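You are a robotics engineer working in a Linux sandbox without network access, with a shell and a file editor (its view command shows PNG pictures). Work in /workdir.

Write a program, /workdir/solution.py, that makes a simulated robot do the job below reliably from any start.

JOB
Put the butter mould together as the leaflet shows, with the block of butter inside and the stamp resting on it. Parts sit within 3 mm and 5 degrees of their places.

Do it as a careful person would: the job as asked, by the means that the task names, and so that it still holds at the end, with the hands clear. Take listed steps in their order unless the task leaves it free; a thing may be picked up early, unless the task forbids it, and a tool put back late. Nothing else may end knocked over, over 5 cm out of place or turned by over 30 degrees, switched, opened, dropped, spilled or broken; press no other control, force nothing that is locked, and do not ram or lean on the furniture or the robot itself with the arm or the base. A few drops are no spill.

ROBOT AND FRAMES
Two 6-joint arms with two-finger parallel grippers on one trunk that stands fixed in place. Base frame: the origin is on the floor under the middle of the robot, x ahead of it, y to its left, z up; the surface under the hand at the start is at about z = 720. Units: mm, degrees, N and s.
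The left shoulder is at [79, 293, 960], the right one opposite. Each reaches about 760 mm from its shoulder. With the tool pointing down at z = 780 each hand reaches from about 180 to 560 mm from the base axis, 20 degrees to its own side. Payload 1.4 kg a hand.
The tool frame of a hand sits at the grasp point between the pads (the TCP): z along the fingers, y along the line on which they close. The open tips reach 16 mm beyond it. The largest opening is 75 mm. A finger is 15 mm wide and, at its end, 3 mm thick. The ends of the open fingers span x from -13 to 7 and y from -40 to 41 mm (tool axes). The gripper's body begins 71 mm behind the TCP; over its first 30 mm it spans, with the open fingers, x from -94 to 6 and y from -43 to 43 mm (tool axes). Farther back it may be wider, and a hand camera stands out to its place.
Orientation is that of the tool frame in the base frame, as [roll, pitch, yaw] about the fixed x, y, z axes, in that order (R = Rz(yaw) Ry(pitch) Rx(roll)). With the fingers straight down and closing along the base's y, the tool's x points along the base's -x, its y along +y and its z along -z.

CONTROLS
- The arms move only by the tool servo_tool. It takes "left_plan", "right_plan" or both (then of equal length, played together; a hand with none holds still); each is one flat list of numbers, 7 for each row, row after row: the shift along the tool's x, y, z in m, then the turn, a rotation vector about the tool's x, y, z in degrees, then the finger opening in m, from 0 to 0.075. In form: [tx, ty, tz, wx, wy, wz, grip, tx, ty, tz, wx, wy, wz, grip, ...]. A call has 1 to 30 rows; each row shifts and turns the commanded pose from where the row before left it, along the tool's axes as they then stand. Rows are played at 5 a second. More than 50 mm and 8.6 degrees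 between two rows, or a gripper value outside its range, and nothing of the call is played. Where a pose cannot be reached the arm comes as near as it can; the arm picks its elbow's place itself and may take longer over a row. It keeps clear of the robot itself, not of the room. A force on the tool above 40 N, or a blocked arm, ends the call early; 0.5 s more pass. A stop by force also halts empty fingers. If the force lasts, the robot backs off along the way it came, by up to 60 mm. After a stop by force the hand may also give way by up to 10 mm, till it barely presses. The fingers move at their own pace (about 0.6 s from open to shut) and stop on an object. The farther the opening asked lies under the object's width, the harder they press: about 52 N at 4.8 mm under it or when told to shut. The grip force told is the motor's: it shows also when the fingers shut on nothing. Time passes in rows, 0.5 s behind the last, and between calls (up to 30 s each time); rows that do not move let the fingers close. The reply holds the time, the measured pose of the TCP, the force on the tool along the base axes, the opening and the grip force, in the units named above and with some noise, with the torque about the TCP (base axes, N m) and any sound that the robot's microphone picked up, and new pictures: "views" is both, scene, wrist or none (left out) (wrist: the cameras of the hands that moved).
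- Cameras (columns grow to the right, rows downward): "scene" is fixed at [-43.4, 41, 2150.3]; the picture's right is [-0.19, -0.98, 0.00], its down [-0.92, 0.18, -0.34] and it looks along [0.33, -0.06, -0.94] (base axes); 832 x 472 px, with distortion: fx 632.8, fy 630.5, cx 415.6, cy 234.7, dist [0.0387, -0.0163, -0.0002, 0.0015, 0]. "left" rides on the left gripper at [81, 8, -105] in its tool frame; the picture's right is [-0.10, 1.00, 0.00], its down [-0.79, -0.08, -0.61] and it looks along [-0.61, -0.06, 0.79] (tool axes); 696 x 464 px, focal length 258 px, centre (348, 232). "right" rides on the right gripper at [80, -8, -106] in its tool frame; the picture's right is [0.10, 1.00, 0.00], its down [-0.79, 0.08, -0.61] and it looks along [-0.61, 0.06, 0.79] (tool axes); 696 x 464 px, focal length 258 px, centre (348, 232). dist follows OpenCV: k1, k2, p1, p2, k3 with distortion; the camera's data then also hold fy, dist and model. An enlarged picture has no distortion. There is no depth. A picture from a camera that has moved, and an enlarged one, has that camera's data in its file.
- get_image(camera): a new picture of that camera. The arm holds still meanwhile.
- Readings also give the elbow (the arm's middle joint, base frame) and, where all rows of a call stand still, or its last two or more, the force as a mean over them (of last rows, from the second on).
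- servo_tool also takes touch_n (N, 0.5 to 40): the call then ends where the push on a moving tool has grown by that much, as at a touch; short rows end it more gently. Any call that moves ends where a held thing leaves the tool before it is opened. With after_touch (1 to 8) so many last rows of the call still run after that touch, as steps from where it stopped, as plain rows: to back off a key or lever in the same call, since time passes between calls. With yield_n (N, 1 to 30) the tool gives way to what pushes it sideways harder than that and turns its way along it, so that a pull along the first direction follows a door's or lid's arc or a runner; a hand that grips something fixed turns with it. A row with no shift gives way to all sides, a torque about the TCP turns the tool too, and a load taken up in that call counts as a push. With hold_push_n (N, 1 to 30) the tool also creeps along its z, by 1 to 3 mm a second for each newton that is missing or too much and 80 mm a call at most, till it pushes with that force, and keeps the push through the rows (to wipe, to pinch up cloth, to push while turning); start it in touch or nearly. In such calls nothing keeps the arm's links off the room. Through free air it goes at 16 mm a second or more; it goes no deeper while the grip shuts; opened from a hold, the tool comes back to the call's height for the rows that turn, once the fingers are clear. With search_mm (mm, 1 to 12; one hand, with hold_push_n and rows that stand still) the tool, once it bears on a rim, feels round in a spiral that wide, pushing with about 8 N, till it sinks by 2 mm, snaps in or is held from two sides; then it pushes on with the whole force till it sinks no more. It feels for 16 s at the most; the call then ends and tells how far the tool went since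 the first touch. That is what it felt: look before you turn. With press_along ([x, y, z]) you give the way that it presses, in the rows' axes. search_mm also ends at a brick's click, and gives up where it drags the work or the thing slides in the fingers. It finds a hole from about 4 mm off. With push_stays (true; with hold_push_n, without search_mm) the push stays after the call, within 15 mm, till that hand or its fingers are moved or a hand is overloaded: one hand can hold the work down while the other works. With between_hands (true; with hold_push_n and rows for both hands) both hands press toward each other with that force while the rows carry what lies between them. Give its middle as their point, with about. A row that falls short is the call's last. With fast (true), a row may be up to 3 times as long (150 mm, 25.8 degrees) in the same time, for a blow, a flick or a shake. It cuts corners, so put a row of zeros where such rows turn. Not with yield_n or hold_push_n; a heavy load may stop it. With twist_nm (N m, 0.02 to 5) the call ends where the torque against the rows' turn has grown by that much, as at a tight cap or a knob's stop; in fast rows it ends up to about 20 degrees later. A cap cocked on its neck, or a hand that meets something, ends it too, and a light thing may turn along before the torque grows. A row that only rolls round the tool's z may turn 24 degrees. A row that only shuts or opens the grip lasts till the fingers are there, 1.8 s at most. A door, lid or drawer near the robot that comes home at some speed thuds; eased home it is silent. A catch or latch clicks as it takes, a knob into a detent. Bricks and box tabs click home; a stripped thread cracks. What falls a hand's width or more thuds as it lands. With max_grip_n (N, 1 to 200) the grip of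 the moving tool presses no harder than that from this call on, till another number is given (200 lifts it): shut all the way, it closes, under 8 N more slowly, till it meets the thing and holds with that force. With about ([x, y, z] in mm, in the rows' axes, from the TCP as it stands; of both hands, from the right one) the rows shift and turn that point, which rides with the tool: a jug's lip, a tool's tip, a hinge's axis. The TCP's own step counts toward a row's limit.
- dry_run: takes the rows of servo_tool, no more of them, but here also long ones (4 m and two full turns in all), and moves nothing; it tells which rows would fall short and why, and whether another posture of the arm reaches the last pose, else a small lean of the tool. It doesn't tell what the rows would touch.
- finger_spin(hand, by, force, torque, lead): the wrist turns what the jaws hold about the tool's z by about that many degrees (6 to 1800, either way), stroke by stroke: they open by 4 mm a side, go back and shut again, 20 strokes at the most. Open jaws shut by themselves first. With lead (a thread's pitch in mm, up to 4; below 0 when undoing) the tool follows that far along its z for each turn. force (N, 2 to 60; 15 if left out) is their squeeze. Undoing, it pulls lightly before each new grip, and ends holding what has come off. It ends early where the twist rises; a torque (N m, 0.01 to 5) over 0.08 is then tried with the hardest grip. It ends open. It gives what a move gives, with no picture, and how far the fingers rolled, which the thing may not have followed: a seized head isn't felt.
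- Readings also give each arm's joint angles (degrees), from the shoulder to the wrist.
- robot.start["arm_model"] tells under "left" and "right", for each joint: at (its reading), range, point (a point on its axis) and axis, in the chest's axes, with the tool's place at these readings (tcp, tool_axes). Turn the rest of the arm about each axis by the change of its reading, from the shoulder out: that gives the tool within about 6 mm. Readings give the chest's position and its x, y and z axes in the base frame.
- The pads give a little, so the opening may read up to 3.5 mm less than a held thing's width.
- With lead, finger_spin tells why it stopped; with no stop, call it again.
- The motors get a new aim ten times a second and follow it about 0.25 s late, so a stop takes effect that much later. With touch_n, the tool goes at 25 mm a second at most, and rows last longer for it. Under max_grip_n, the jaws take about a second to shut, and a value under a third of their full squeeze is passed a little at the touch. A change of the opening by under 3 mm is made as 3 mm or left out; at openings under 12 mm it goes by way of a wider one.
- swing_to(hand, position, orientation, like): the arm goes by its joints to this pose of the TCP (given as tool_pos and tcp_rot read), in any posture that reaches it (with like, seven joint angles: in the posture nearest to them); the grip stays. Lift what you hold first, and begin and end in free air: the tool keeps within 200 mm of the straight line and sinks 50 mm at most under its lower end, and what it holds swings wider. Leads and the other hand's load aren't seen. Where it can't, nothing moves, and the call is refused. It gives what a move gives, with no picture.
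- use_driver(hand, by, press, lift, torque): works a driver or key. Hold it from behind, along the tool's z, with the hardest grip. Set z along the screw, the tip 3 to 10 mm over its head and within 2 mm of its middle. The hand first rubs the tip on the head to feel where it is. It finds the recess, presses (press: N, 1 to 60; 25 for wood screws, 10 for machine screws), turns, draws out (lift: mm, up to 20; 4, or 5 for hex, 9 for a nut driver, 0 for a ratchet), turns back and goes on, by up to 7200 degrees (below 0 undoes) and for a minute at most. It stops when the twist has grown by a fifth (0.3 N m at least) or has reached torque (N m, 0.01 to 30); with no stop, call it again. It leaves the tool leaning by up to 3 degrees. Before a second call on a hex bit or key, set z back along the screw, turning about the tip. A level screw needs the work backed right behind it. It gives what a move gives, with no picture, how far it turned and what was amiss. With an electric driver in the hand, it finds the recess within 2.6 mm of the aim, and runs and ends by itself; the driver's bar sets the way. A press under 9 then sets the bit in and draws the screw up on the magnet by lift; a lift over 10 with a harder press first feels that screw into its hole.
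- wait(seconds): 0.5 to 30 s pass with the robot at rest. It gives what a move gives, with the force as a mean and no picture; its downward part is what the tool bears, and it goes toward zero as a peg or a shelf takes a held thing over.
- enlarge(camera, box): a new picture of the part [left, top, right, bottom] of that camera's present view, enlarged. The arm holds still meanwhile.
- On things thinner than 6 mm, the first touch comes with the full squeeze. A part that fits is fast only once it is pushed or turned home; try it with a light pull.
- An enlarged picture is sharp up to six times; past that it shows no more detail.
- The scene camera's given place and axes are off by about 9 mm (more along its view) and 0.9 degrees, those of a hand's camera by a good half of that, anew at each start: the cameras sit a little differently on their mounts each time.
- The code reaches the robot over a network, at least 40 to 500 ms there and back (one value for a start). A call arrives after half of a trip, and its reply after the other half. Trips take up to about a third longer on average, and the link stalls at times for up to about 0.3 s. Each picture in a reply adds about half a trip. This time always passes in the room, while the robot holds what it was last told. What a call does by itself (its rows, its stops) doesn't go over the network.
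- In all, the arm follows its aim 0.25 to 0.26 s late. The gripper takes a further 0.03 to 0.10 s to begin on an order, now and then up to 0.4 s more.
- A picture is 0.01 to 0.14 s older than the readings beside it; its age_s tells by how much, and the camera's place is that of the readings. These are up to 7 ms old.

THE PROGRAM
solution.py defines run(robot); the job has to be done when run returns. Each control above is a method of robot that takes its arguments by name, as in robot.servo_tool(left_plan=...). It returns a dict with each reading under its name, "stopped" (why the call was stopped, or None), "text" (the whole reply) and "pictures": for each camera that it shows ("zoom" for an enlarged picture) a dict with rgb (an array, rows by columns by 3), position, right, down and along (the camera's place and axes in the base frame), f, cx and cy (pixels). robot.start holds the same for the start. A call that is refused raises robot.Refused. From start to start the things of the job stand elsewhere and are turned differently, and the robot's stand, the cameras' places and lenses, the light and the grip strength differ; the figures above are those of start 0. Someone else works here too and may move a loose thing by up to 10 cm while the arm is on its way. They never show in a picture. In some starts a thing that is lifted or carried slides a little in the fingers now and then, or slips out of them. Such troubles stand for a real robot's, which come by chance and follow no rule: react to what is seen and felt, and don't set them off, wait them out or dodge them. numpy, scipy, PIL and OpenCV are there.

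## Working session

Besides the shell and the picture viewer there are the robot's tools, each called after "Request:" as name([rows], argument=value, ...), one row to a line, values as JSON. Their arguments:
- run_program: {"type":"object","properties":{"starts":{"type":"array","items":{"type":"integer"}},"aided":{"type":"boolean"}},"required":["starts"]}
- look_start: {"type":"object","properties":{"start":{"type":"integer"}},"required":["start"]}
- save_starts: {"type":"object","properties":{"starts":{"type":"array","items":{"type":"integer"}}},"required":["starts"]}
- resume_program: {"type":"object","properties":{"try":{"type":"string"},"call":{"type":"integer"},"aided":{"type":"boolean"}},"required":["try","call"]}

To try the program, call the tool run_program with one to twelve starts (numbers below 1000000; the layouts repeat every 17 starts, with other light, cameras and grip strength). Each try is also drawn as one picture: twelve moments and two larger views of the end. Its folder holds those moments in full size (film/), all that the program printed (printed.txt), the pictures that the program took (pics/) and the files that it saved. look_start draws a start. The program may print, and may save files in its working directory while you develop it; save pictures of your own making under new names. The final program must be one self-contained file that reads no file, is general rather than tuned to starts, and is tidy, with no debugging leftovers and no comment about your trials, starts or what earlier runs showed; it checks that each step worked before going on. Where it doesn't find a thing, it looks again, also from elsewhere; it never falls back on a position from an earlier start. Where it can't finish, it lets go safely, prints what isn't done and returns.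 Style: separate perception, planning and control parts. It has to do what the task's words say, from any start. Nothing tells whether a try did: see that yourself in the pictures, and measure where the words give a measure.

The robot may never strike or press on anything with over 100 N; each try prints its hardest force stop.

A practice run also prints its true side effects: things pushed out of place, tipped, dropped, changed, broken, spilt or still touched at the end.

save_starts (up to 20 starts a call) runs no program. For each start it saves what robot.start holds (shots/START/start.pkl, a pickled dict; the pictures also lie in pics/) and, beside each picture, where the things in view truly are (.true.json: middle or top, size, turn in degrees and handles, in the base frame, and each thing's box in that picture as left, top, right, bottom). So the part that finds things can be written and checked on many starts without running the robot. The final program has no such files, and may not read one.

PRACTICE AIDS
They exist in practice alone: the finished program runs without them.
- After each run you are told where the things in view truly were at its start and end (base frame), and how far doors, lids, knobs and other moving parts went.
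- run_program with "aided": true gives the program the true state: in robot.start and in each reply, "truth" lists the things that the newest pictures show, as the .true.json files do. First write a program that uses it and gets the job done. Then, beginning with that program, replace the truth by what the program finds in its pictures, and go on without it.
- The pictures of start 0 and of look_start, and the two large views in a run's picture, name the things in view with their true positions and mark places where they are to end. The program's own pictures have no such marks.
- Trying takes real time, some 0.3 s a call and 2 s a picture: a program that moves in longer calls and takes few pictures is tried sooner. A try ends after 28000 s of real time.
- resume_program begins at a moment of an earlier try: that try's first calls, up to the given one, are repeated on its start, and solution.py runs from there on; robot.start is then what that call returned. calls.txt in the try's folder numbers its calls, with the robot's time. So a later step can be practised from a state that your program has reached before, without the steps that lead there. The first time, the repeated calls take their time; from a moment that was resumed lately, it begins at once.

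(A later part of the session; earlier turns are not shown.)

```bash
cd /workdir && cat src/80_skills.py
```

```text
class Mishap(Exception):
    """A step did not go as planned."""


class Surprise(Mishap):
    """A step was given up because things are not as its plan took them to be."""


class Skills:
    """What the hands can do, each step with its check."""

    ATTEMPTS = 5        # to get a part into its seat with one hold
    STRONG = 200.0      # no limit on the grip
    SHOVE_FORCE = 1.0   # about what it takes to slide a part

    def __init__(self, robot):
        self.arms = {side: Arm(robot, side) for side in ("left", "right")}
        self.world = World(robot, self.arms)
        self.router, self.planner, self.held_width = Router(self.world), Planner(self.world), 0.0

    # Moving

    def _follow(self, side, path, speed=30.0, free=True):
        arm, hand = self.arms[side], self.world.hands[side]
        done = arm.follow(np.array(path) - hand.link.value, speed, free)
        self.world.follow_arm(arm, not free)
        for load in self.world.borne_by(hand):
            if hand.width < 0.6 * self.held_width:
                self.world.lose(load)
                raise Mishap(f"the {load.name} left the fingers")
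        if not done:
            raise Mishap(f"the {side} arm was stopped: {arm.reply['stopped'] or 'out of reach'}")

    def travel(self, side, goal):
        path = self.router.route(side, goal)
        if path is None:
            raise Mishap(f"the {side} arm has no free way")
        self._follow(side, path)

    def _travel_to(self, side, tool):
        self.travel(side, self.router.within_reach(side, tool))

    def park(self, side):
        arm = self.arms[side]
        if np.abs(self.world.hands[side].joints - POST).max() > 8:
            self.travel(side, POST)
        if arm.adrift:
            arm.anchor()
            self.world.follow_arm(arm, False)

    def park_both(self):
        for hand in sorted(self.world.hands.values(), key=lambda hand: len(self.world.borne_by(hand))):
            self.park(hand.name)

    def _glide(self, side, tools, speed=8.0, free=False):
        """Moves the tool on straight lines through some poses."""
        tools, dense = [self.world.hands[side].pose] + list(tools), []
        for start, end in zip(tools, tools[1:]):
            count = 1 + int(np.linalg.norm(end[:3, 3] - start[:3, 3]) / 25)
            dense += [between(start, end, (step + 1) / count) for step in range(count)]
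        self._follow(side, self.router.within_reach(side, np.array(dense)), speed, free)

    def _settle(self, side, tool, point, tolerance, free=True, lift=10.0):
        """Comes down to a pose from just above, again until a point on the tool is within tolerance."""
        hand, bias = self.world.hands[side], np.zeros(3)
        wanted = apply(hand.linkage.forward(self.router.within_reach(side, tool)), point)
        for again in range(5):
            path = self.router.within_reach(side, shift(*-bias) @ shift(z=(lift, 0)) @ tool)
            if again:
                self._follow(side, path[:1], 5)
            self._follow(side, path, 5, free)
            miss = (apply(hand.pose, point) - wanted) * (1, 1, 0.6 * free)
            if np.linalg.norm(miss) < tolerance:
                return
            bias += 0.0 if free else 0.5 * miss

    def _grip(self, side, opening, force=STRONG):
        self.arms[side].grip(float(opening), force)
        self.world.follow_arm(self.arms[side], False)

    def _open(self, hand, opening, force):
        """Opens the fingers. Where they spread against something, they come off it and go a little higher."""
        for _ in range(3):
            self._grip(hand.name, opening)
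            if hand.width > opening - 2:
                return
            self._grip(hand.name, max(hand.width - 3, 0), force)
            self._glide(hand.name, [shift(z=4) @ hand.pose], 5)

    def rise(self, side):
        """Takes a hand, with whatever it holds, straight up from the work."""
        hand = self.world.hands[side]
        if not self.world.borne_by(hand) and hand.width < 6:
            self._grip(side, 10)
        if hand.pose[2, 3] < TABLE + 160:
            self._glide(side, [shift(z=TABLE + 170 - hand.pose[2, 3]) @ hand.pose])

    # Looking

    def _see(self, side, thing):
        """Brings the belief about a thing up to date; a thing that is not found near its place is lost."""
        world, place, held = self.world, thing.root.pose, thing is self.world.held()
        for camera, factor, enough in ((side, 0, world.SURE_FIT), (side, 12, world.GOOD_FIT),
                                       (other(side), 5, world.GOOD_FIT if held else world.SURE_FIT)):
            world.loosen(thing.root, factor)
            support = world.look(camera, world.family(thing))[thing] or 0
            if not held and offset(thing.root.pose, place)[0] > 20:
                world.lose(thing.root)
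                raise Surprise(f"the {thing.root.name} has moved")
            if support > enough:
                return
        if not held:
            world.lose(thing)
        raise Surprise(f"the {thing.name} is not where it was")

    def _see_mould(self, side, part, seat):
        """Looks at a part and the mould with both hands' cameras; gives the part's supports."""
        world, base = self.world, self.world.base
        things = list(dict.fromkeys(world.family(base) + [part]))
        focus = np.vstack([part.corners, apply(base.pose @ seat, part.shape.corners)])
        looks = [world.look(other(side), things, np.vstack([focus, base.corners])), world.look(side, things, focus)]
        if max(look[base] or 0 for look in looks) < world.GOOD_FIT:
            self._see(side, base)
        else:
            self._check_mould([one for one in world.borne_by(base) if one is not part], looks)
        return [look[part] for look in looks if look[part] is not None]

    def _check_mould(self, parts, looks):
        """Makes sure that some parts, as far as they show, are still in their seats. In doubt, all cameras look again."""
        world = self.world

        def unseen():
            return [part for part in parts
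                    if max((look[part] for look in looks if look[part] is not None), default=1) < world.GOOD_FIT]

        if unseen() or not looks:
            world.jostle(world.base, 2)
            looks = looks + [world.look(camera, world.family(world.base)) for camera in world.cameras]
        for part in unseen():
            world.lose(part)
        if unseen():
            raise Mishap(f"the {unseen()[0].name} is not in its seat")

    def _see_held(self, side, part, seat, doubt):
        """Looks at a held part and the mould, both of which may have shifted."""
        self.world.loosen(part, doubt)
        self.world.jostle(self.world.base, doubt)
        if max(self._see_mould(side, part, seat), default=1) < self.world.SURE_FIT:
            self._see(side, part)

    def inspect(self):
        """Takes the hands away and looks the mould over."""
        self.park_both()
        self.world.jostle(self.world.base, 2)
        self._see("left", self.world.base)
        self._check_mould(self.world.borne_by(self.world.base), [])

    # Taking and letting go

    def _reach_for(self, carry, opening):
        """Brings an open hand down to its pose on a thing, by sight; gives the twist by which it is off."""
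        world, thing, side = self.world, carry.thing, carry.side
        hand, planned = world.hands[side], thing.pose

        def tool(share=0.0):
            return hover(thing.pose @ carry.taken, share)

        def see():
            self._see(side, thing)
            if (offset(thing.pose, planned) > (30, 15)).any():
                raise Surprise(f"the {thing.name} lies otherwise than thought")

        if thing is not world.held():
            self.park(other(side))
        self._grip(side, opening)
        self._travel_to(side, tool(1))
        world.jostle(thing, 3)
        if thing.handled and thing.kind.reversible and thing.parent is None:
            world.confirm(thing, [side, other(side)])
        see()
        self._glide(side, [tool(0.5)], 12, free=True)
        see()
        for tolerance in (3.5, 4.5, 6):
            self._settle(side, tool(0.38), PAD, np.clip(0.3 * (hand.width - carry.width), 1.4, 2.0))
            self._glide(side, [tool()], 6)
            see()
            found = to_twist(inverse(tool()) @ hand.pose)
            if math.hypot(0.7 * found[0], found[2]) < tolerance:
                return found
            self._glide(side, [tool(0.38)], 6)
        raise Mishap(f"the fingers did not get down to the {thing.name}")

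    def shove(self, carry):
        """Pushes a part along with the fingertips; it then has to be found anew."""
        part, hand, move = carry.thing, self.world.hands[carry.side], carry.place @ inverse(carry.thing.pose)
        self._reach_for(carry, carry.width)
        tool, force, part.handled = part.pose @ carry.taken, self.SHOVE_FORCE * move[:3, 3] / np.linalg.norm(move[:3, 3]), True
        path = self.router.within_reach(hand.name, slide_path(tool, move @ tool))
        self.world.lose(part)
        self._follow(hand.name, [joints + hand.linkage.give(joints, TIP, force) for joints in path], 6, free=False)
        self._glide(hand.name, [hover(hand.pose)])

    def take(self, carry):
        """Closes a hand on a thing; a part is then lifted clear, or left by the other hand if that has it."""
        world, thing, side, giver = self.world, carry.thing, carry.side, carry.thing.parent
        hand, opening = world.hands[side], min(carry.width + thing.kind.play, FULL_OPENING)
        found = self._reach_for(carry, opening)
        self._grip(side, 0, thing.kind.force)
        if not -5 < hand.width - carry.width < 3:
            self._grip(side, opening)
            raise Mishap(f"the fingers did not close on the {thing.name}")
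        self.held_width, bearers = hand.width, {one.root for one in world.touching(thing)}
        world.put(thing, hand, inverse(carry.held @ from_twist(found * (1, 0, 1, 0, 1, 0))), thing.kind.hold, 2)
        if not thing.kind.fit:
            return
        if isinstance(giver, Hand):
            self._grip(giver.name, FULL_OPENING)
            self._glide(giver.name, [giver.pose @ shift(z=-60)])
        else:
            self._glide(side, [shift(z=self.planner.lift(thing)) @ hand.pose], 6)
        for bearer in bearers:
            world.jostle(bearer, 2)
        self._see(side, thing)

    def let_go(self, thing, parent=None):
        """Opens the hand that holds a thing and backs it off. The thing is then borne by `parent`, or by the table."""
        world, hand = self.world, thing.parent
        if not (parent and thing.kind.fit.drop):
            self.arms[hand.name].relax()
        self._open(hand, release_opening(hand.width + 2), thing.kind.force)
        if parent:
            world.put(thing, parent, inverse(parent.pose) @ thing.pose, LEANING, 2)
        else:
            world.put(thing, None, lying_pose(thing.kind, thing.pose), LYING, 4)
        self._glide(hand.name, [shift(z=22) @ hand.pose @ shift(z=-25)])

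    # Putting down

    def deliver(self, carry):
        """Brings a held thing to its seat, to the other hand or to its place on the table."""
        if carry.seat is not None:
            return self._insert(carry.thing, carry.side, carry.seat)
        thing, side = carry.thing, carry.side
        if carry.sequel:
            self.park(other(side))
            self._travel_to(side, carry.place @ inverse(thing.link.value))
            self.take(carry.sequel)
            return self.deliver(carry.sequel)
        if thing.kind.fit:
            self._travel_to(side, shift(z=Planner.LIFT + 10) @ carry.place @ inverse(thing.link.value))
            self.world.loosen(thing, 2)
            self.world.look(side, [thing] + self.world.known_near(thing))
            self._glide(side, shift(z=(8, -5)) @ carry.place @ inverse(thing.link.value), 5)
        else:
            self._glide(side, slide_path(thing.pose, carry.place) @ inverse(thing.link.value))
        self.let_go(thing)
        self._see(side, thing)

    def set_down(self, part):
        """Lowers a part onto whatever is under it, and lets it go."""
        hand, depths = part.parent, np.arange(2, 500, 2)
        balls = np.vstack([placed_balls(part.pose, part.shape.balls), hand_balls(hand.pose, hand.width)])
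        gaps = clearance(placed_balls(shift(z=-depths), balls), [TABLE_SOLID] + self.world.solids([part]))
        self._glide(hand.name, [shift(z=-depths[np.argmax(gaps < 0)]) @ hand.pose])
        self.let_go(part)

    def _tool_for(self, part, place):
        """The tool's pose that brings a held part to a place in the base's frame."""
        return self.world.base.pose @ place @ inverse(part.link.value)

    def _height(self, part, seat, pick=max):
        """How far the corners of a part lie above where they would in a seat: at the most, or at the least."""
        return pick(apply(inverse(seat) @ inverse(self.world.base.pose) @ part.pose, part.shape.corners)[:, 2]
                    - part.shape.corners[:, 2])

    def _insert(self, part, side, seat):
        world, fit = self.world, part.kind.fit
        self.park(other(side))
        self._travel_to(side, self._tool_for(part, shift(z=fit.rim + 32) @ seat))
        for attempt in range(self.ATTEMPTS):
            self._see_held(side, part, seat, 2.5)
            ways = self.planner.entries(part, seat)
            if not ways:
                break
            landing, *steps = ways[attempt % len(ways)][1]
            self._land(part, side, seat, landing)
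            self._feel_along(part, side, seat, steps)
            if self._push_home(part, side, seat) and self._centre(part, side, seat):
                self.let_go(part, world.base)
                return self._check_seated(part, side, seat)
            self._glide(side, [shift(z=fit.rim + 22 - self._height(part, seat, min)) @ world.hands[side].pose], 6)
        raise Mishap(f"the {part.name} does not go in as it is held")

    def _land(self, part, side, seat, step):
        """Sets a part's leading corner lightly into the gap that it is to enter."""
        for height in (13, 0, 0, 0):
            self._settle(side, self._tool_for(part, shift(z=height) @ step.place), apply(part.link.value, step.point),
                         2.0 if height else 1.0, free=height > 0)
            self._see_held(side, part, seat, 0.3)
            miss = apply(inverse(self.world.base.pose) @ part.pose, step.point) - apply(step.place, step.point)
            if not height and np.linalg.norm(miss * (1, 1, 0.15)) < 1.5:
                return

    def _feel_along(self, part, side, seat, steps):
        """Takes a part through some steps in which it bears on the mould, and then looks where both have got to."""
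        linkage, axes, path = part.parent.linkage, self.world.base.pose[:3, :3], []
        for step in steps:
            joints = self.router.within_reach(side, self._tool_for(part, step.place))
            path.append(joints + linkage.give(joints, apply(part.link.value, step.point), axes @ step.force))
        self._follow(side, path, 5, free=False)
        self._see_held(side, part, seat, 2.0)

    def _push_home(self, part, side, seat):
        """Lowers a part that has entered the mould, rocking it where it sticks; tells whether it got there."""
        fit, last = part.kind.fit, self.planner.release_height(part, seat)
        height, stalls, stuck = self._height(part, seat), 0, False
        while height > 1.1 * last + 2.5:
            if height > fit.rim - 3.5 or stalls > 2:
                return False
            self._feel_along(part, side, seat, lowering_steps(fit, seat, height, last, stuck))
            before, height = height, self._height(part, seat)
            stuck = height > before - 3
            stalls += stuck
        return True

    def _centre(self, part, side, seat):
        """Brings a part that has room to spare over the middle of its seat; tells whether it may be let go there."""
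        fit, last = part.kind.fit, self.planner.release_height(part, seat)
        for tolerance in (1.2, 1.5, 1.8, 2.1) if fit.drop else ():
            x, y, height = apply(inverse(self.world.base.pose @ seat), part.pose[:3, 3])
            if math.hypot(x, y) < tolerance and height > last - 5:
                break
            self._settle(side, self._tool_for(part, shift(z=last) @ seat), part.link.value[:3, 3], tolerance,
                         lift=min(fit.rim - last - 4, 10))
            self._see_held(side, part, seat, 0.3)
        return self._push_home(part, side, seat)

    def _check_seated(self, part, side, seat):
        """Makes sure that a released part lies in its seat; otherwise notes where it does lie."""
        world, released = self.world, shift(z=-part.kind.fit.drop) @ part.link.value
        world.jostle(world.base, 1.5)
        world.put_in_seat(part, seat)
        if np.mean(self._see_mould(side, part, seat) or 0) > world.SURE_FIT:
            return
        world.put(part, world.base, released, LEANING, 3)
        seen = max(self._see_mould(side, part, seat), default=0) > world.GOOD_FIT
        if seen and is_seated(part.link.value, seat):
            return world.put_in_seat(part, seat)
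        if not seen:
            world.lose(part)
        raise Mishap(f"the {part.name} is not in its seat")
```

```bash
cd /workdir && cat src/60_routes.py src/62_plan.py
```

```text
# ----------------------------------------------------------------------------
# Planning
# ----------------------------------------------------------------------------

# An idle arm waits at its post, from where its camera watches the work. From the lookouts it searches.
POST = np.array([-33.5, 6, 97.5, 78, 65, -31.5])
LOOKOUTS = np.array([(10, 15, 92, 70, 90, 0), (45, 15, 92, 70, 90, 0), (25, 40, 55, 60, 90, 0), (-15, 15, 92, 70, 90, 0.0)])


def other(side):
    return "left" if side == "right" else "right"


class Router:
    """Finds ways for an arm through the room. It works in true joint angles and moves nothing."""

    def __init__(self, world):
        self.world = world

    def within_reach(self, side, tools, spare=2.0):
        """The joint angles for some tool poses, or the nearest that the arm can take."""
        linkage = self.world.hands[side].linkage
        return np.clip(linkage.inverse(tools, spare), linkage.LOW, linkage.HIGH)

    def _with_load(self, side, tools, balls):
        """Adds the balls that fill a hand's load."""
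        loads = [placed_balls(tools @ load.link.value, load.shape.balls) for load in self.world.borne_by(self.world.hands[side])]
        return np.concatenate([balls] + loads, axis=-2)

    def _balls(self, side, tools):
        return self._with_load(side, tools, hand_balls(tools, self.world.hands[side].width))

    def gaps(self, side, joints):
        """The room round an arm and its load in some postures."""
        hand = self.world.hands[side]
        tools = hand.linkage.forward(joints)
        whole = self._with_load(side, tools, arm_balls(hand.linkage, joints, hand.width))
        return np.min([clearance(self._balls(side, tools), [TRUNK_SOLID]),
                       clearance(whole, self.world.hands[other(side)].solids(), 85) - 25,
                       clearance(whole, [TABLE_SOLID] + self.world.solids(self.world.borne_by(hand)))], axis=0)

    def _is_clear(self, side, path, distance):
        """Whether a path keeps a distance; it may begin and end close to things."""
        joints = np.vstack([np.linspace(a, b, 2 + int(np.abs(b - a).max() / 2)) for a, b in zip(path, path[1:])])
        gaps, points = self.gaps(side, joints), self.world.hands[side].linkage.forward(joints)[:, :3, 3]
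        needed = [gaps[end] - 2 + 0.25 * np.linalg.norm(points - points[end], axis=1) for end in (0, -1)]
        return bool((gaps >= np.minimum(np.minimum(*needed), distance)).all())

    def _arches(self, side, ends):
        """Pairs of postures over two poses of the tool, from low to high."""
        balls = self._balls(side, ends)
        lowest = (balls[..., 2] - balls[..., 3]).min(axis=1) - TABLE
        return [list(self.within_reach(side, shift(z=np.maximum(height - lowest, 0)) @ ends, 8.0))
                for height in (90, 115, 145, 190, 250)]

    def route(self, side, goal):
        """Joint targets that lead to `goal` over everything on the table, or None. The hand may have to back off first."""
        hand, rng = self.world.hands[side], self.world.rng
        if self.gaps(side, goal) < 2:
            return None
        ends = hand.linkage.forward([hand.joints, goal])
        backed = ends @ shift(z=(-40, 0))
        detours = self._arches(side, ends) + [[self.within_reach(side, backed[0])] + vias for vias in self._arches(side, backed)]
        for pick in rng.integers(1, len(detours), 40):
            *first, last = detours[pick]
            middle = (first[-1] + last) / 2 + rng.normal(size=6) * (10, 15, 20, 20, 20, 10)
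            detours.append(first + [np.clip(middle, hand.linkage.LOW + 3, hand.linkage.HIGH - 3), last])
        return next((vias + [goal] for distance in (25, 10) for vias in detours
                     if self._is_clear(side, [hand.joints] + vias + [goal], distance)), None)
# The ways in which one hand can hold a thing: the tool's pose on it before and after the fingers shut.
Holds = collections.namedtuple("Holds", "taken held width cost")
# A thing's move by one hand to a seat (in the base's frame) or else to a place; unless held, it is shoved. The place is
# on the table, or in the air if the other hand's carry is the sequel.
Carry = collections.namedtuple("Carry", "cost thing side taken held width seat place sequel", defaults=[None] * 8)
NO_WAY = Carry(np.inf)
# A held part's pose, one of its points, and the force with which that is to push; pose and force in the base's frame.
Step = collections.namedtuple("Step", "place point force")


def cost_of(carry):
    return carry.cost


def cheapest(carries):
    return min(carries, key=cost_of, default=NO_WAY)


def dearer(carry, extra):
    return carry._replace(cost=carry.cost + extra)


def penalty(margin, least, ample):
    """Nothing for an ample margin, 4 for the least that will do, and no way below it."""
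    return np.where(margin < least, np.inf, 4 * (np.maximum(ample - margin, 0) / (ample - least)) ** 2)


def reach_cost(linkage, tools, rise):
    """How near its limits an arm is at some poses, and `rise` mm above them."""
    return penalty(np.minimum(*(linkage.margin(linkage.inverse(shift(z=z) @ tools)) for z in (0, rise))), 4, 24)


def is_steep(tools):
    return tools[..., 2, 2] < -0.45


def slide_path(start, end):
    return np.array([between(start, end, fraction) for fraction in np.linspace(0, 1, 7)[1:]])


def hover(tool, share=1.0):
    """The pose from which a hand comes down to a grasp, or one that is a share of the way there."""
    return shift(z=30 * share) @ tool @ shift(z=-45 * share)


def sight_cost(tools):
    """The shoulder beam would hide the work from a camera that is over it."""
    lens = np.minimum(*((each @ shift(*LENS))[..., 0, 3] for each in (tools, hover(tools))))
    return np.clip(0.4 * (SHOULDER_BEAM[1, 0] + 20 - lens), 0, 16)


def set_downs(kind):
    """The poses in which a part can be let go on the table."""
    return [*kind.rests] + [grounded(kind.shape, turn("x", angle)) for angle in (kind.sway, -kind.sway) if angle]


def pushed_places(part, frame, travel):
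    """Where a part gets to as the origin of a frame on its side is pushed along x. It swings round that point."""
    x, y, _ = apply(inverse(frame) @ part.pose, part.shape.middle)
    ease = math.hypot(x, y) / (x * x + y * y + (np.ptp(part.shape.corners, axis=0) ** 2).sum() / 15)
    swing = 2 * np.arctan(math.tan(math.atan2(y, x) / 2) * np.exp(ease * travel)) - math.atan2(y, x)
    return frame @ shift(travel) @ turn("z", np.degrees(swing)) @ inverse(frame) @ part.pose


def release_opening(width):
    return np.minimum(width + 9, FULL_OPENING)


@functools.cache
def seat_costs(kind, index):
    """How cramped the hand is in the mould with each grasp: an array for each pose of one seat."""
    fit = kind.fit
    earlier = [(seat[0], step.shape.solid) for step in STEPS[:STEPS.index(kind)] for seat in step.fit.seats]
    others = [(seat[0], kind.shape.solid) for seat in fit.seats if seat is not fit.seats[index]]
    mould = [(np.eye(4), BASE.shape.solid)] + earlier + others
    return [penalty(clearance(hand_balls(shift(z=fit.drop) @ seat @ kind.grasps.tools[:, 0],
                                         release_opening(kind.grasps.width)), mould), 0.5, 5) for seat in fit.seats[index]]


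def entry_steps(fit, seat, signs):
    """The steps by which a part goes into a seat with the given corner first."""
    outward, steps = np.r_[signs, 1], []
    corner = outward * np.r_[fit.corner, 0]
    for place, (pitch, roll, yaw), push in fit.entry:
        lean = turn("z", yaw) @ turn("y", signs[0] * pitch) @ turn("x", -signs[1] * roll)
        steps.append(Step(seat @ shift(*corner + outward * place) @ lean @ shift(*-corner),
                          corner * (pitch > 0), seat[:3, :3] @ (outward * push)))
    return steps


def lowering_steps(fit, seat, height, last, stuck):
    """The steps that take a part from a height over its seat towards the last height; one that is stuck is rocked."""
    goal = max(height - (4 if stuck else fit.stride), last)
    press = fit.press * (1.5 if stuck else 1 if goal == last else 0.3)
    rows = [(min(height + 10, fit.rim - 4), turn("z", angle), 0) for angle in (3.5, -3.5) if stuck]
    rows += [(goal, turn(axis, angle), press) for axis in "xy" for angle in (2, -2) if stuck] + [(goal, np.eye(4), press)]
    return [Step(shift(z=z) @ seat @ rock, np.zeros(3), (0, 0, -force)) for z, rock, force in rows]


class Planner:
    """Chooses what to carry next, how to hold it and where to put it. It moves nothing."""

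    LIFT = 26.0                 # how far a thing is lifted straight up
    DETOUR = 9.0                # the cost of an extra carry
    RAKE = 12.0                 # how far the fingers are open to shove a part
    HANDY = shift(400)          # the middle of where the hands work best
    MEETING = (400, 0, 910)     # about where they pass a part from one to the other
    HOPELESS = 30.0             # the cost put on a part that has no way into the mould yet

    def __init__(self, world):
        self.world, self.failed, self.homes = world, [], {}

    def _obstacles(self, without):
        return [TABLE_SOLID, TRUNK_SOLID] + self.world.solids(without)

    # Holding

    def discourage(self, carry):
        """Makes grasps like one that has failed less likely to be chosen again."""
        self.failed.append(carry)

    @staticmethod
    def _room_cost(tools, openings, solids):
        """How cramped an open hand is at some poses and over them, and how badly it sees from there."""
        costs = penalty(clearance(hand_balls(tools, openings), solids, 6.0), 1, 6) + sight_cost(tools)
        free = np.isfinite(costs)
        costs[free] += penalty(clearance(hand_balls(hover(tools[free]), openings[free]), solids, 24.0), 10, 24)
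        return costs

    def _takes(self, thing, mover=None, place=None, without=()):
        """The holds of each hand on a thing: where it lies, or with `mover` (itself or its rack) put at a place."""
        grasps, moving = thing.kind.grasps, [mover] + self.world.borne_by(mover) if mover else []
        change = place @ inverse(mover.pose) if mover else np.eye(4)
        solids = self._obstacles(moving + list(without)) + [(change @ one.pose, one.shape.solid) for one in moving]
        choices = grasps.tools[:, :1] if mover is thing else grasps.tools
        tools = change @ thing.pose @ choices
        reach = {side: reach_cost(hand.linkage, tools, self.LIFT) for side, hand in self.world.hands.items()}
        costs = np.add.outer(grasps.cost, ROLL_COSTS[:tools.shape[1]])
        usable = np.nonzero(np.isfinite(np.minimum(*reach.values())))
        costs[usable] += self._room_cost(tools[usable], np.minimum(grasps.width[usable[0]] + thing.kind.play, FULL_OPENING), solids)
        takes = {}
        for side in reach:
            total = costs + reach[side]
            for carry in self.failed:
                if carry.thing is thing and carry.side == side:
                    total += 2 * np.exp(-3 * ((choices - carry.taken)[..., :3, :3] ** 2).sum(axis=(2, 3)))
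            takes[side] = Holds(choices[np.arange(len(total)), total.argmin(axis=1)], choices[:, 0], grasps.width, total.min(axis=1))
        return takes

    def lift(self, part):
        """How far a part has to rise to be clear of whatever it lies in."""
        rises = self.LIFT + np.arange(0, 70, 5)
        balls = placed_balls(shift(z=rises) @ part.pose, part.shape.balls)
        above = clearance(balls, self._obstacles([part]), 6.0)
        return rises[above.argmax()]

    @staticmethod
    def _present_hold(thing):
        hand, tool = thing.parent, inverse(thing.link.value)[None]
        return {hand.name: Holds(tool, tool, np.array([hand.width]), np.zeros(1))}

    def _deliver(self, thing, takes, place, rise, cramped, obstacles, room):
        """The best of some holds for bringing a thing down to a pose from `rise` mm above it."""
        carries = []
        for side, holds in takes.items():
            usable = np.flatnonzero(np.isfinite(holds.cost + cramped) & is_steep(place @ holds.held))
            costs = (holds.cost + cramped)[usable]
            costs = costs + reach_cost(self.world.hands[side].linkage, place @ holds.held[usable], rise)
            order = np.argsort(costs)[:min(12, np.isfinite(costs).sum())]
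            balls = hand_balls(place @ holds.held[usable[order]], release_opening(holds.width[usable[order]]))
            costs = costs[order] + penalty(clearance(balls, obstacles, room[1]), *room)
            carries += [Carry(cost, thing, side, holds.taken[i], holds.held[i], holds.width[i])
                        for cost, i in zip(costs, usable[order])]
        return cheapest(carries)

    # Into the mould

    def _to_mould(self, part, takes, seats, base_place):
        fit = part.kind.fit
        obstacles = self._obstacles([part] + self.world.family(self.world.base))
        return cheapest(self._deliver(part, takes, base_place @ shift(z=fit.drop) @ seat, fit.rim + 6 - fit.drop,
                                      cramped, obstacles, (6.0, 22.0))._replace(seat=seat)
                        for index in seats for seat, cramped in zip(fit.seats[index], seat_costs(part.kind, index)))

    def _straight_in(self, parts):
        """The best first carry of some like parts into the mould, with a thought for the one that then remains."""
        seats, base, options = self.world.open_seats(parts[0].kind), self.world.base.pose, []
        for first in parts:
            takes = self._takes(first)
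            later = [(part, self._takes(part, without=[first])) for part in parts if part is not first]
            for seat in seats:
                carry = self._to_mould(first, takes, [seat], base)
                rest = sum(min(self._to_mould(*pair, set(seats) - {seat}, base).cost, self.HOPELESS) for pair in later)
                options.append((carry.cost + 0.9 * rest, carry))
        return min(options, key=lambda option: option[0])[1]

    def entries(self, part, seat):
        """The ways into a seat for a part as it is held: pairs of a cost and the steps; the best first."""
        hand, fit, grip, ways = part.parent, part.kind.fit, inverse(part.link.value), []
        for signs in itertools.product((1, -1), repeat=2):
            steps = entry_steps(fit, seat, signs)
            tools = self.world.base.pose @ np.array([step.place for step in steps] + [shift(z=fit.drop) @ seat]) @ grip
            room = clearance(hand_balls(tools, hand.width), self._obstacles([part])).min()
            margin = hand.linkage.margin(hand.linkage.inverse(tools)).min()
            lever = np.linalg.norm((steps[0].point - grip[:3, 3])[:2])
            ways.append((penalty(margin, -3, 20) + penalty(room, -3, 4) + lever / 60, steps))
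        return sorted((way for way in ways if np.isfinite(way[0])), key=lambda way: way[0])

    def release_height(self, part, seat):
        """How far above its seat a held part has to be let go, for the fingers to have room to open."""
        heights = part.kind.fit.drop * np.linspace(0.8, 1.4, 25)
        tools = self.world.base.pose @ shift(z=heights) @ seat @ inverse(part.link.value)
        return heights[clearance(hand_balls(tools, release_opening(part.parent.width)), self._obstacles([part]), 2.5).argmax()]

    # From hand to hand

    def _meeting_cost(self, carry):
        """How cramped two arms are, among things and with each other, as a part passes from one to the other."""
        part, sequel, obstacles = carry.thing, carry.sequel, self._obstacles([carry.thing])
        giver, taker = (self.world.hands[one.side].linkage for one in (carry, sequel))
        giving, taking, opening = carry.place @ carry.held, carry.place @ sequel.taken, sequel.width + part.kind.play
        apart = clearance(arm_balls(taker, taker.inverse(np.array([taking, hover(taking)])), opening),
                          arm_solids(giver, giver.inverse(giving), FULL_OPENING))
        offered = np.vstack([hand_balls(giving, FULL_OPENING), placed_balls(carry.place, part.shape.balls)])
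        return (penalty(apart.min(), 30, 55) + penalty(clearance(offered, obstacles), 25, 50)
                + self._room_cost(taking[None], opening[None], obstacles + [(carry.place, part.shape.solid)])[0])

    def _hand_overs(self, part, side, holds, count=40000):
        """Carries by one hand to poses in the air, from where the other takes a part on into the mould."""
        world, seats, grasps = self.world, self.world.open_seats(part.kind), part.kind.grasps
        seconds = Holds(grasps.tools[:, 0], grasps.tools[:, 0], grasps.width, grasps.cost)
        sequels = [self._to_mould(part, {other(side): seconds._replace(cost=only_one)}, seats, world.base.pose)
                   for only_one in np.where(np.eye(len(grasps.cost)), grasps.cost, np.inf)]
        places = pose(Rotation.random(count, world.rng).as_matrix(), world.rng.normal(self.MEETING, (50, 80, 30), (count, 3)))
        costs, picks = np.zeros(count), []
        for name, each in ((side, holds), (other(side), seconds._replace(cost=np.array(list(map(cost_of, sequels)))))):
            picks.append(world.rng.choice(np.argsort(each.cost)[:np.clip(np.isfinite(each.cost).sum(), 1, 60)], count))
            costs += each.cost[picks[-1]] + reach_cost(world.hands[name].linkage, places @ each.held[picks[-1]], self.LIFT)
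        for best in np.argsort(costs)[:min(300, np.isfinite(costs).sum())]:
            first, second = picks[0][best], picks[1][best]
            carry = Carry(costs[best], part, side, holds.taken[first], holds.held[first], holds.width[first],
                          place=places[best], sequel=sequels[second])
            yield dearer(carry, self._meeting_cost(carry))

    def _hand_over(self, part, takes):
        """The best carry from hand to hand. Only a side board is long enough; on its end it would stand less safely."""
        if part.kind is not SIDE_BOARD:
            return NO_WAY
        return dearer(cheapest(carry for pair in takes.items() for carry in self._hand_overs(part, *pair)), -self.DETOUR / 2)

    # Onto the table

    def _on_table(self, thing, places, share=0.8):
        """Which of some places keep a share of a thing, about its middle, on the known part of the table."""
        edges = ConvexHull(self.world.ground[:, :2]).equations
        core = share * thing.shape.corners + (1 - share) * thing.shape.middle
        return in_batches(lambda batch: (apply(batch, core)[..., :2] @ edges[:, :2].T < -edges[:, 2]).all(axis=(1, 2)), places)

    def _free_places(self, thing, places):
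        """Those of some places where a thing, with what stands in it, has room on the table."""
        members = [(np.eye(4), thing.shape)] + [(one.link.value, one.shape) for one in self.world.borne_by(thing)]
        balls = np.vstack([placed_balls(place, shape.balls) for place, shape in members])
        solids, places = self.world.solids([thing] + self.world.borne_by(thing)), places[self._on_table(thing, places)]
        if thing.kind.fit:
            return places[in_batches(lambda batch: clearance(placed_balls(batch, balls), solids, 25.0), places) > 20][:500]
        least = min(8, clearance(placed_balls(thing.pose, balls), solids) - 2)
        places = places[clearance(placed_balls(places, balls), solids, 15.0) > least + 4][:400]
        paths = (slide_path(thing.pose, place) for place in places)
        return [path[-1] for path in paths if clearance(placed_balls(path, balls), solids, 10.0).min() > least]

    def _places_round(self, place, spread, count=1500):
        x, y, yaw = self.world.rng.normal(size=(3, count)) * np.c_[list(spread)]
        return shift(place[0, 3] + x, place[1, 3] + y, TABLE) @ turn("z", heading(place) + yaw)

    def _resting_places(self, rests):
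        places = self._places_round(self.HANDY, (110, 200, 180), 6000)
        return places @ np.array(rests)[self.world.rng.integers(-len(rests), len(rests), len(places)).clip(0)]

    def _to_table(self, thing, takes, place):
        obstacles = self._obstacles([thing] + self.world.borne_by(thing))
        carry = self._deliver(thing, takes, place, self.LIFT, 0.0, obstacles, (1.0, 8.0))
        effort = offset(place, thing.pose) @ ((1 / 300, 0) if thing.kind.fit else (1 / 50, 1 / 30))
        return dearer(carry._replace(place=place), effort)

    def _slide(self, thing, outlook, home=None):
        """The best slide of a thing along the table, given the cost of what would follow from each place."""
        places = self._places_round(thing.pose, (65, 65, 25)) if home is None else self._places_round(home, (12, 12, 5), 80)
        takes, best = self._takes(thing), NO_WAY
        for carry in sorted((self._to_table(thing, takes, place) for place in self._free_places(thing, places)), key=cost_of):
            if carry.cost < best.cost:
                best = cheapest([best, dearer(carry, outlook(carry.place))])
        return best

    def _outlooks(self, part, places):
        """What a part's way into the mould would cost from each of some places, by way of the others if need be."""
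        def options(place):
            takes = self._takes(part, part, place)
            direct = self._to_mould(part, takes, self.world.open_seats(part.kind), self.world.base.pose)
            holding = [holds.cost for holds in takes.values()]
            return direct.cost, holding, np.where(is_steep(place @ part.kind.grasps.tools[:, 0]), holding, np.inf)

        costs, taking, leaving = map(np.array, zip(*map(options, places)))
        for _ in range(3):
            in_hand = self.DETOUR + (leaving + costs[:, None, None]).min(axis=0)
            costs = np.minimum(costs, (taking + in_hand).min(axis=(1, 2)))
        return np.minimum(costs, 3 * self.HOPELESS)

    def _regrasp(self, part, takes, rests):
        """A carry to a place on the table from which a part can be taken anew."""
        places = self._free_places(part, self._resting_places(rests))
        if not len(places) or not any(np.isfinite(holds.cost).any() for holds in takes.values()):
            return NO_WAY
        return cheapest(dearer(self._to_table(part, takes, place), outlook)
                        for place, outlook in zip(places, self._outlooks(part, places)))

    # Shoving

    def _pokes(self, part, hand, count=10000):
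        """Random poses of a hand just off a part's sides: frames on the part with x along the push, the poses, their costs."""
        rng, (points, normals) = self.world.rng, part.shape.surface(count, self.world.rng)
        inward = -normals @ part.pose[:3, :3].T
        points, inward = (each[np.abs(inward[:, 2]) < 0.7][:count // 5] for each in (apply(part.pose, points), inward))
        slant, back, lean, sway, twist = rng.uniform((-30, 10, -30, -25, -120), (30, 30, 70, 25, 120), (len(points), 5)).T
        frames = shift(*points.T) @ turn("z", bearing(inward) + slant)
        tools = (turn("z", bearing(points - hand.linkage.root)) @ turn("x", sway) @ turn("y", -lean) @ turn("z", twist)
                 @ DOWN @ shift(*-TIP))
        tools[:, :3, 3] += (frames @ shift(-back))[:, :3, 3]
        balls = hand_balls(tools, self.RAKE)[:, :len(FINGER_BALLS)]
        tools[:, 2, 3] += points[:, 2] - 6 - (balls[..., 2] - balls[..., 3]).min(axis=1)
        costs = reach_cost(hand.linkage, tools, self.LIFT) + (lean / 45) ** 2
        near = np.flatnonzero(np.isfinite(costs))[:count // 20]
        costs = costs[near] + self._room_cost(tools[near], np.full(len(near), self.RAKE), self._obstacles([]))
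        return frames[near], tools[near], costs

    def _shoves(self, part, hand, count=1200):
        """Pushes of random length by one hand: the carries, and where the part would come to rest. A rack may go along."""
        racks = [one for one in self.world.known() if one.root.kind in RACKS and one is not part]
        fixed, yielding = self.world.solids([part] + racks) + [TRUNK_SOLID], [one.solid for one in racks]
        pokes = [poke for _ in range(10) for poke in zip(*self._pokes(part, hand)) if np.isfinite(poke[2])]
        for frame, tool, cost in (8 * pokes)[:count]:
            travel = np.linspace(0, self.world.rng.uniform(45, 170), 8)
            moves, places = frame @ shift(travel) @ inverse(frame), pushed_places(part, frame, np.maximum(travel - 15, 0))
            swing, rest = offset(places[-1], places[0])[1], lying_pose(part.kind, places[-1])
            if swing > 50 or not self._on_table(part, rest[None], 0.3)[0]:
                continue
            gaps, rack_gaps = (clearance(placed_balls(places, part.shape.balls), solids, 2.0) for solids in (fixed, yielding))
            cost += (penalty(clearance(hand_balls(moves @ tool, self.RAKE), fixed + yielding, 8.0).min(), 1, 8)
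                     + reach_cost(hand.linkage, moves[-1] @ tool, self.LIFT) + 2 * penalty(gaps.min() - gaps[0], -7, 0)
                     + travel[-1] * (1 + 3 * np.mean(np.minimum.accumulate(rack_gaps) < rack_gaps[0] - 4)) / 100
                     + swing / 40 + self._awkwardness(part, rest))
            yield Carry(cost, part, hand.name, inverse(part.pose) @ tool, width=self.RAKE, place=moves[-1] @ part.pose), rest

    def _shove(self, part):
        """A push with the fingertips that brings a part which no hand can take to where one can."""
        options = [option for hand in self.world.hands.values() for option in self._shoves(part, hand)]
        return cheapest(dearer(carry, min(self.DETOUR, *(holds.cost.min() / 2 for holds in self._takes(part, part, rest).values())))
                        for carry, rest in sorted(options, key=lambda option: option[0].cost)[:200])

    def _awkwardness(self, part, place):
        """How hemmed in and how far off a part would lie at a place."""
        room = clearance(placed_balls(place, part.shape.balls), self.world.solids([part]), 20.0)
        return (20 - max(room, -4)) / 5 + np.linalg.norm(apply(place, part.shape.middle)[:2] - self.HANDY[:2, 3]) / 25

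    # What comes next

    def _base_slide(self):
        """A slide of the empty base to where the hands can work on it much better, if there is one."""
        base, parts = self.world.base, [part for kind in STEPS for part in self.world.all(kind)]
        takes = {part: {side: holds._replace(cost=np.minimum(holds.cost, self.DETOUR + 4 + part.kind.grasps.cost))
                        for side, holds in self._takes(part).items()} for part in parts}

        def outlook(place):
            return sum(min(self.HOPELESS, *(self._to_mould(part, takes[part], [seat], place).cost for part in self.world.all(kind)))
                       for kind in STEPS for seat in range(len(kind.fit.seats)))

        as_it_is = outlook(base.pose)
        slide = self._slide(base, outlook) if as_it_is > 2 * self.DETOUR else NO_WAY
        return slide if slide.cost + self.DETOUR < as_it_is else None

    def _after_sliding(self, part, place):
        """What a part's carry into the mould would cost with its rack at a place."""
        seats = self.world.open_seats(part.kind)
        return self._to_mould(part, self._takes(part, part.root, place), seats, self.world.base.pose).cost

    def _towards_mould(self, parts):
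        """A carry into the mould; where that is hard, a slide of the part's rack, a change of hold or a shove."""
        direct, detours = self._straight_in(parts), []
        if direct.cost < self.DETOUR + 2:
            return direct
        for part in parts:
            takes = self._takes(part)
            detours += [self._regrasp(part, takes, set_downs(part.kind)), self._hand_over(part, takes)]
            if part.root.kind in RACKS:
                detours.append(self._slide(part.root, functools.partial(self._after_sliding, part)))
        detour = cheapest(detours)
        if not np.isfinite(min(direct.cost, detour.cost)):
            detour = cheapest(map(self._shove, parts))
        if direct.cost <= detour.cost + self.DETOUR / 2:
            return direct
        for thing in self.world.known_near(detour.thing) if detour.held is None else [detour.thing]:
            if thing.kind in RACKS:
                self.homes.setdefault(thing, thing.pose)
        return detour

    def _homeward(self):
        """A slide that puts a rack back where it stood, if one is off its place."""
        for rack, home in self.homes.items():
            if (offset(rack.pose, home) > (30, 18)).any():
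                return self._slide(rack, lambda place: offset(place, home) @ (1 / 3, 1 / 2), home)
        return None

    def next_carry(self):
        """The next carry towards the finished job; None when nothing is left to do."""
        parts = self.world.loose_parts()
        if not parts:
            return self._homeward()
        slide = None if self.world.borne_by(self.world.base) else self._base_slide()
        return slide or self._towards_mould([part for part in parts if part.kind is parts[0].kind])

    def onward(self, part, may_seat):
        """Where to take a part that is still in a hand: to a seat if it may and can go there, else to the table."""
        may_seat = may_seat and part.kind is self.world.loose_parts()[0].kind
        seats = [seat for index in self.world.open_seats(part.kind) for seat in part.kind.fit.seats[index]]
        ways = [Carry(cost, part, part.parent.name, seat=seat) for seat in seats for cost, _ in self.entries(part, seat)]
        if ways and may_seat:
            return cheapest(ways)
        hold = self._present_hold(part)
        askew = self._regrasp(part, hold, [grounded(part.shape, DOWN @ part.link.value)])
        return cheapest([self._regrasp(part, hold, set_downs(part.kind)), dearer(askew, 4 * self.HOPELESS),
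                         self._hand_over(part, hold) if may_seat else NO_WAY])
```

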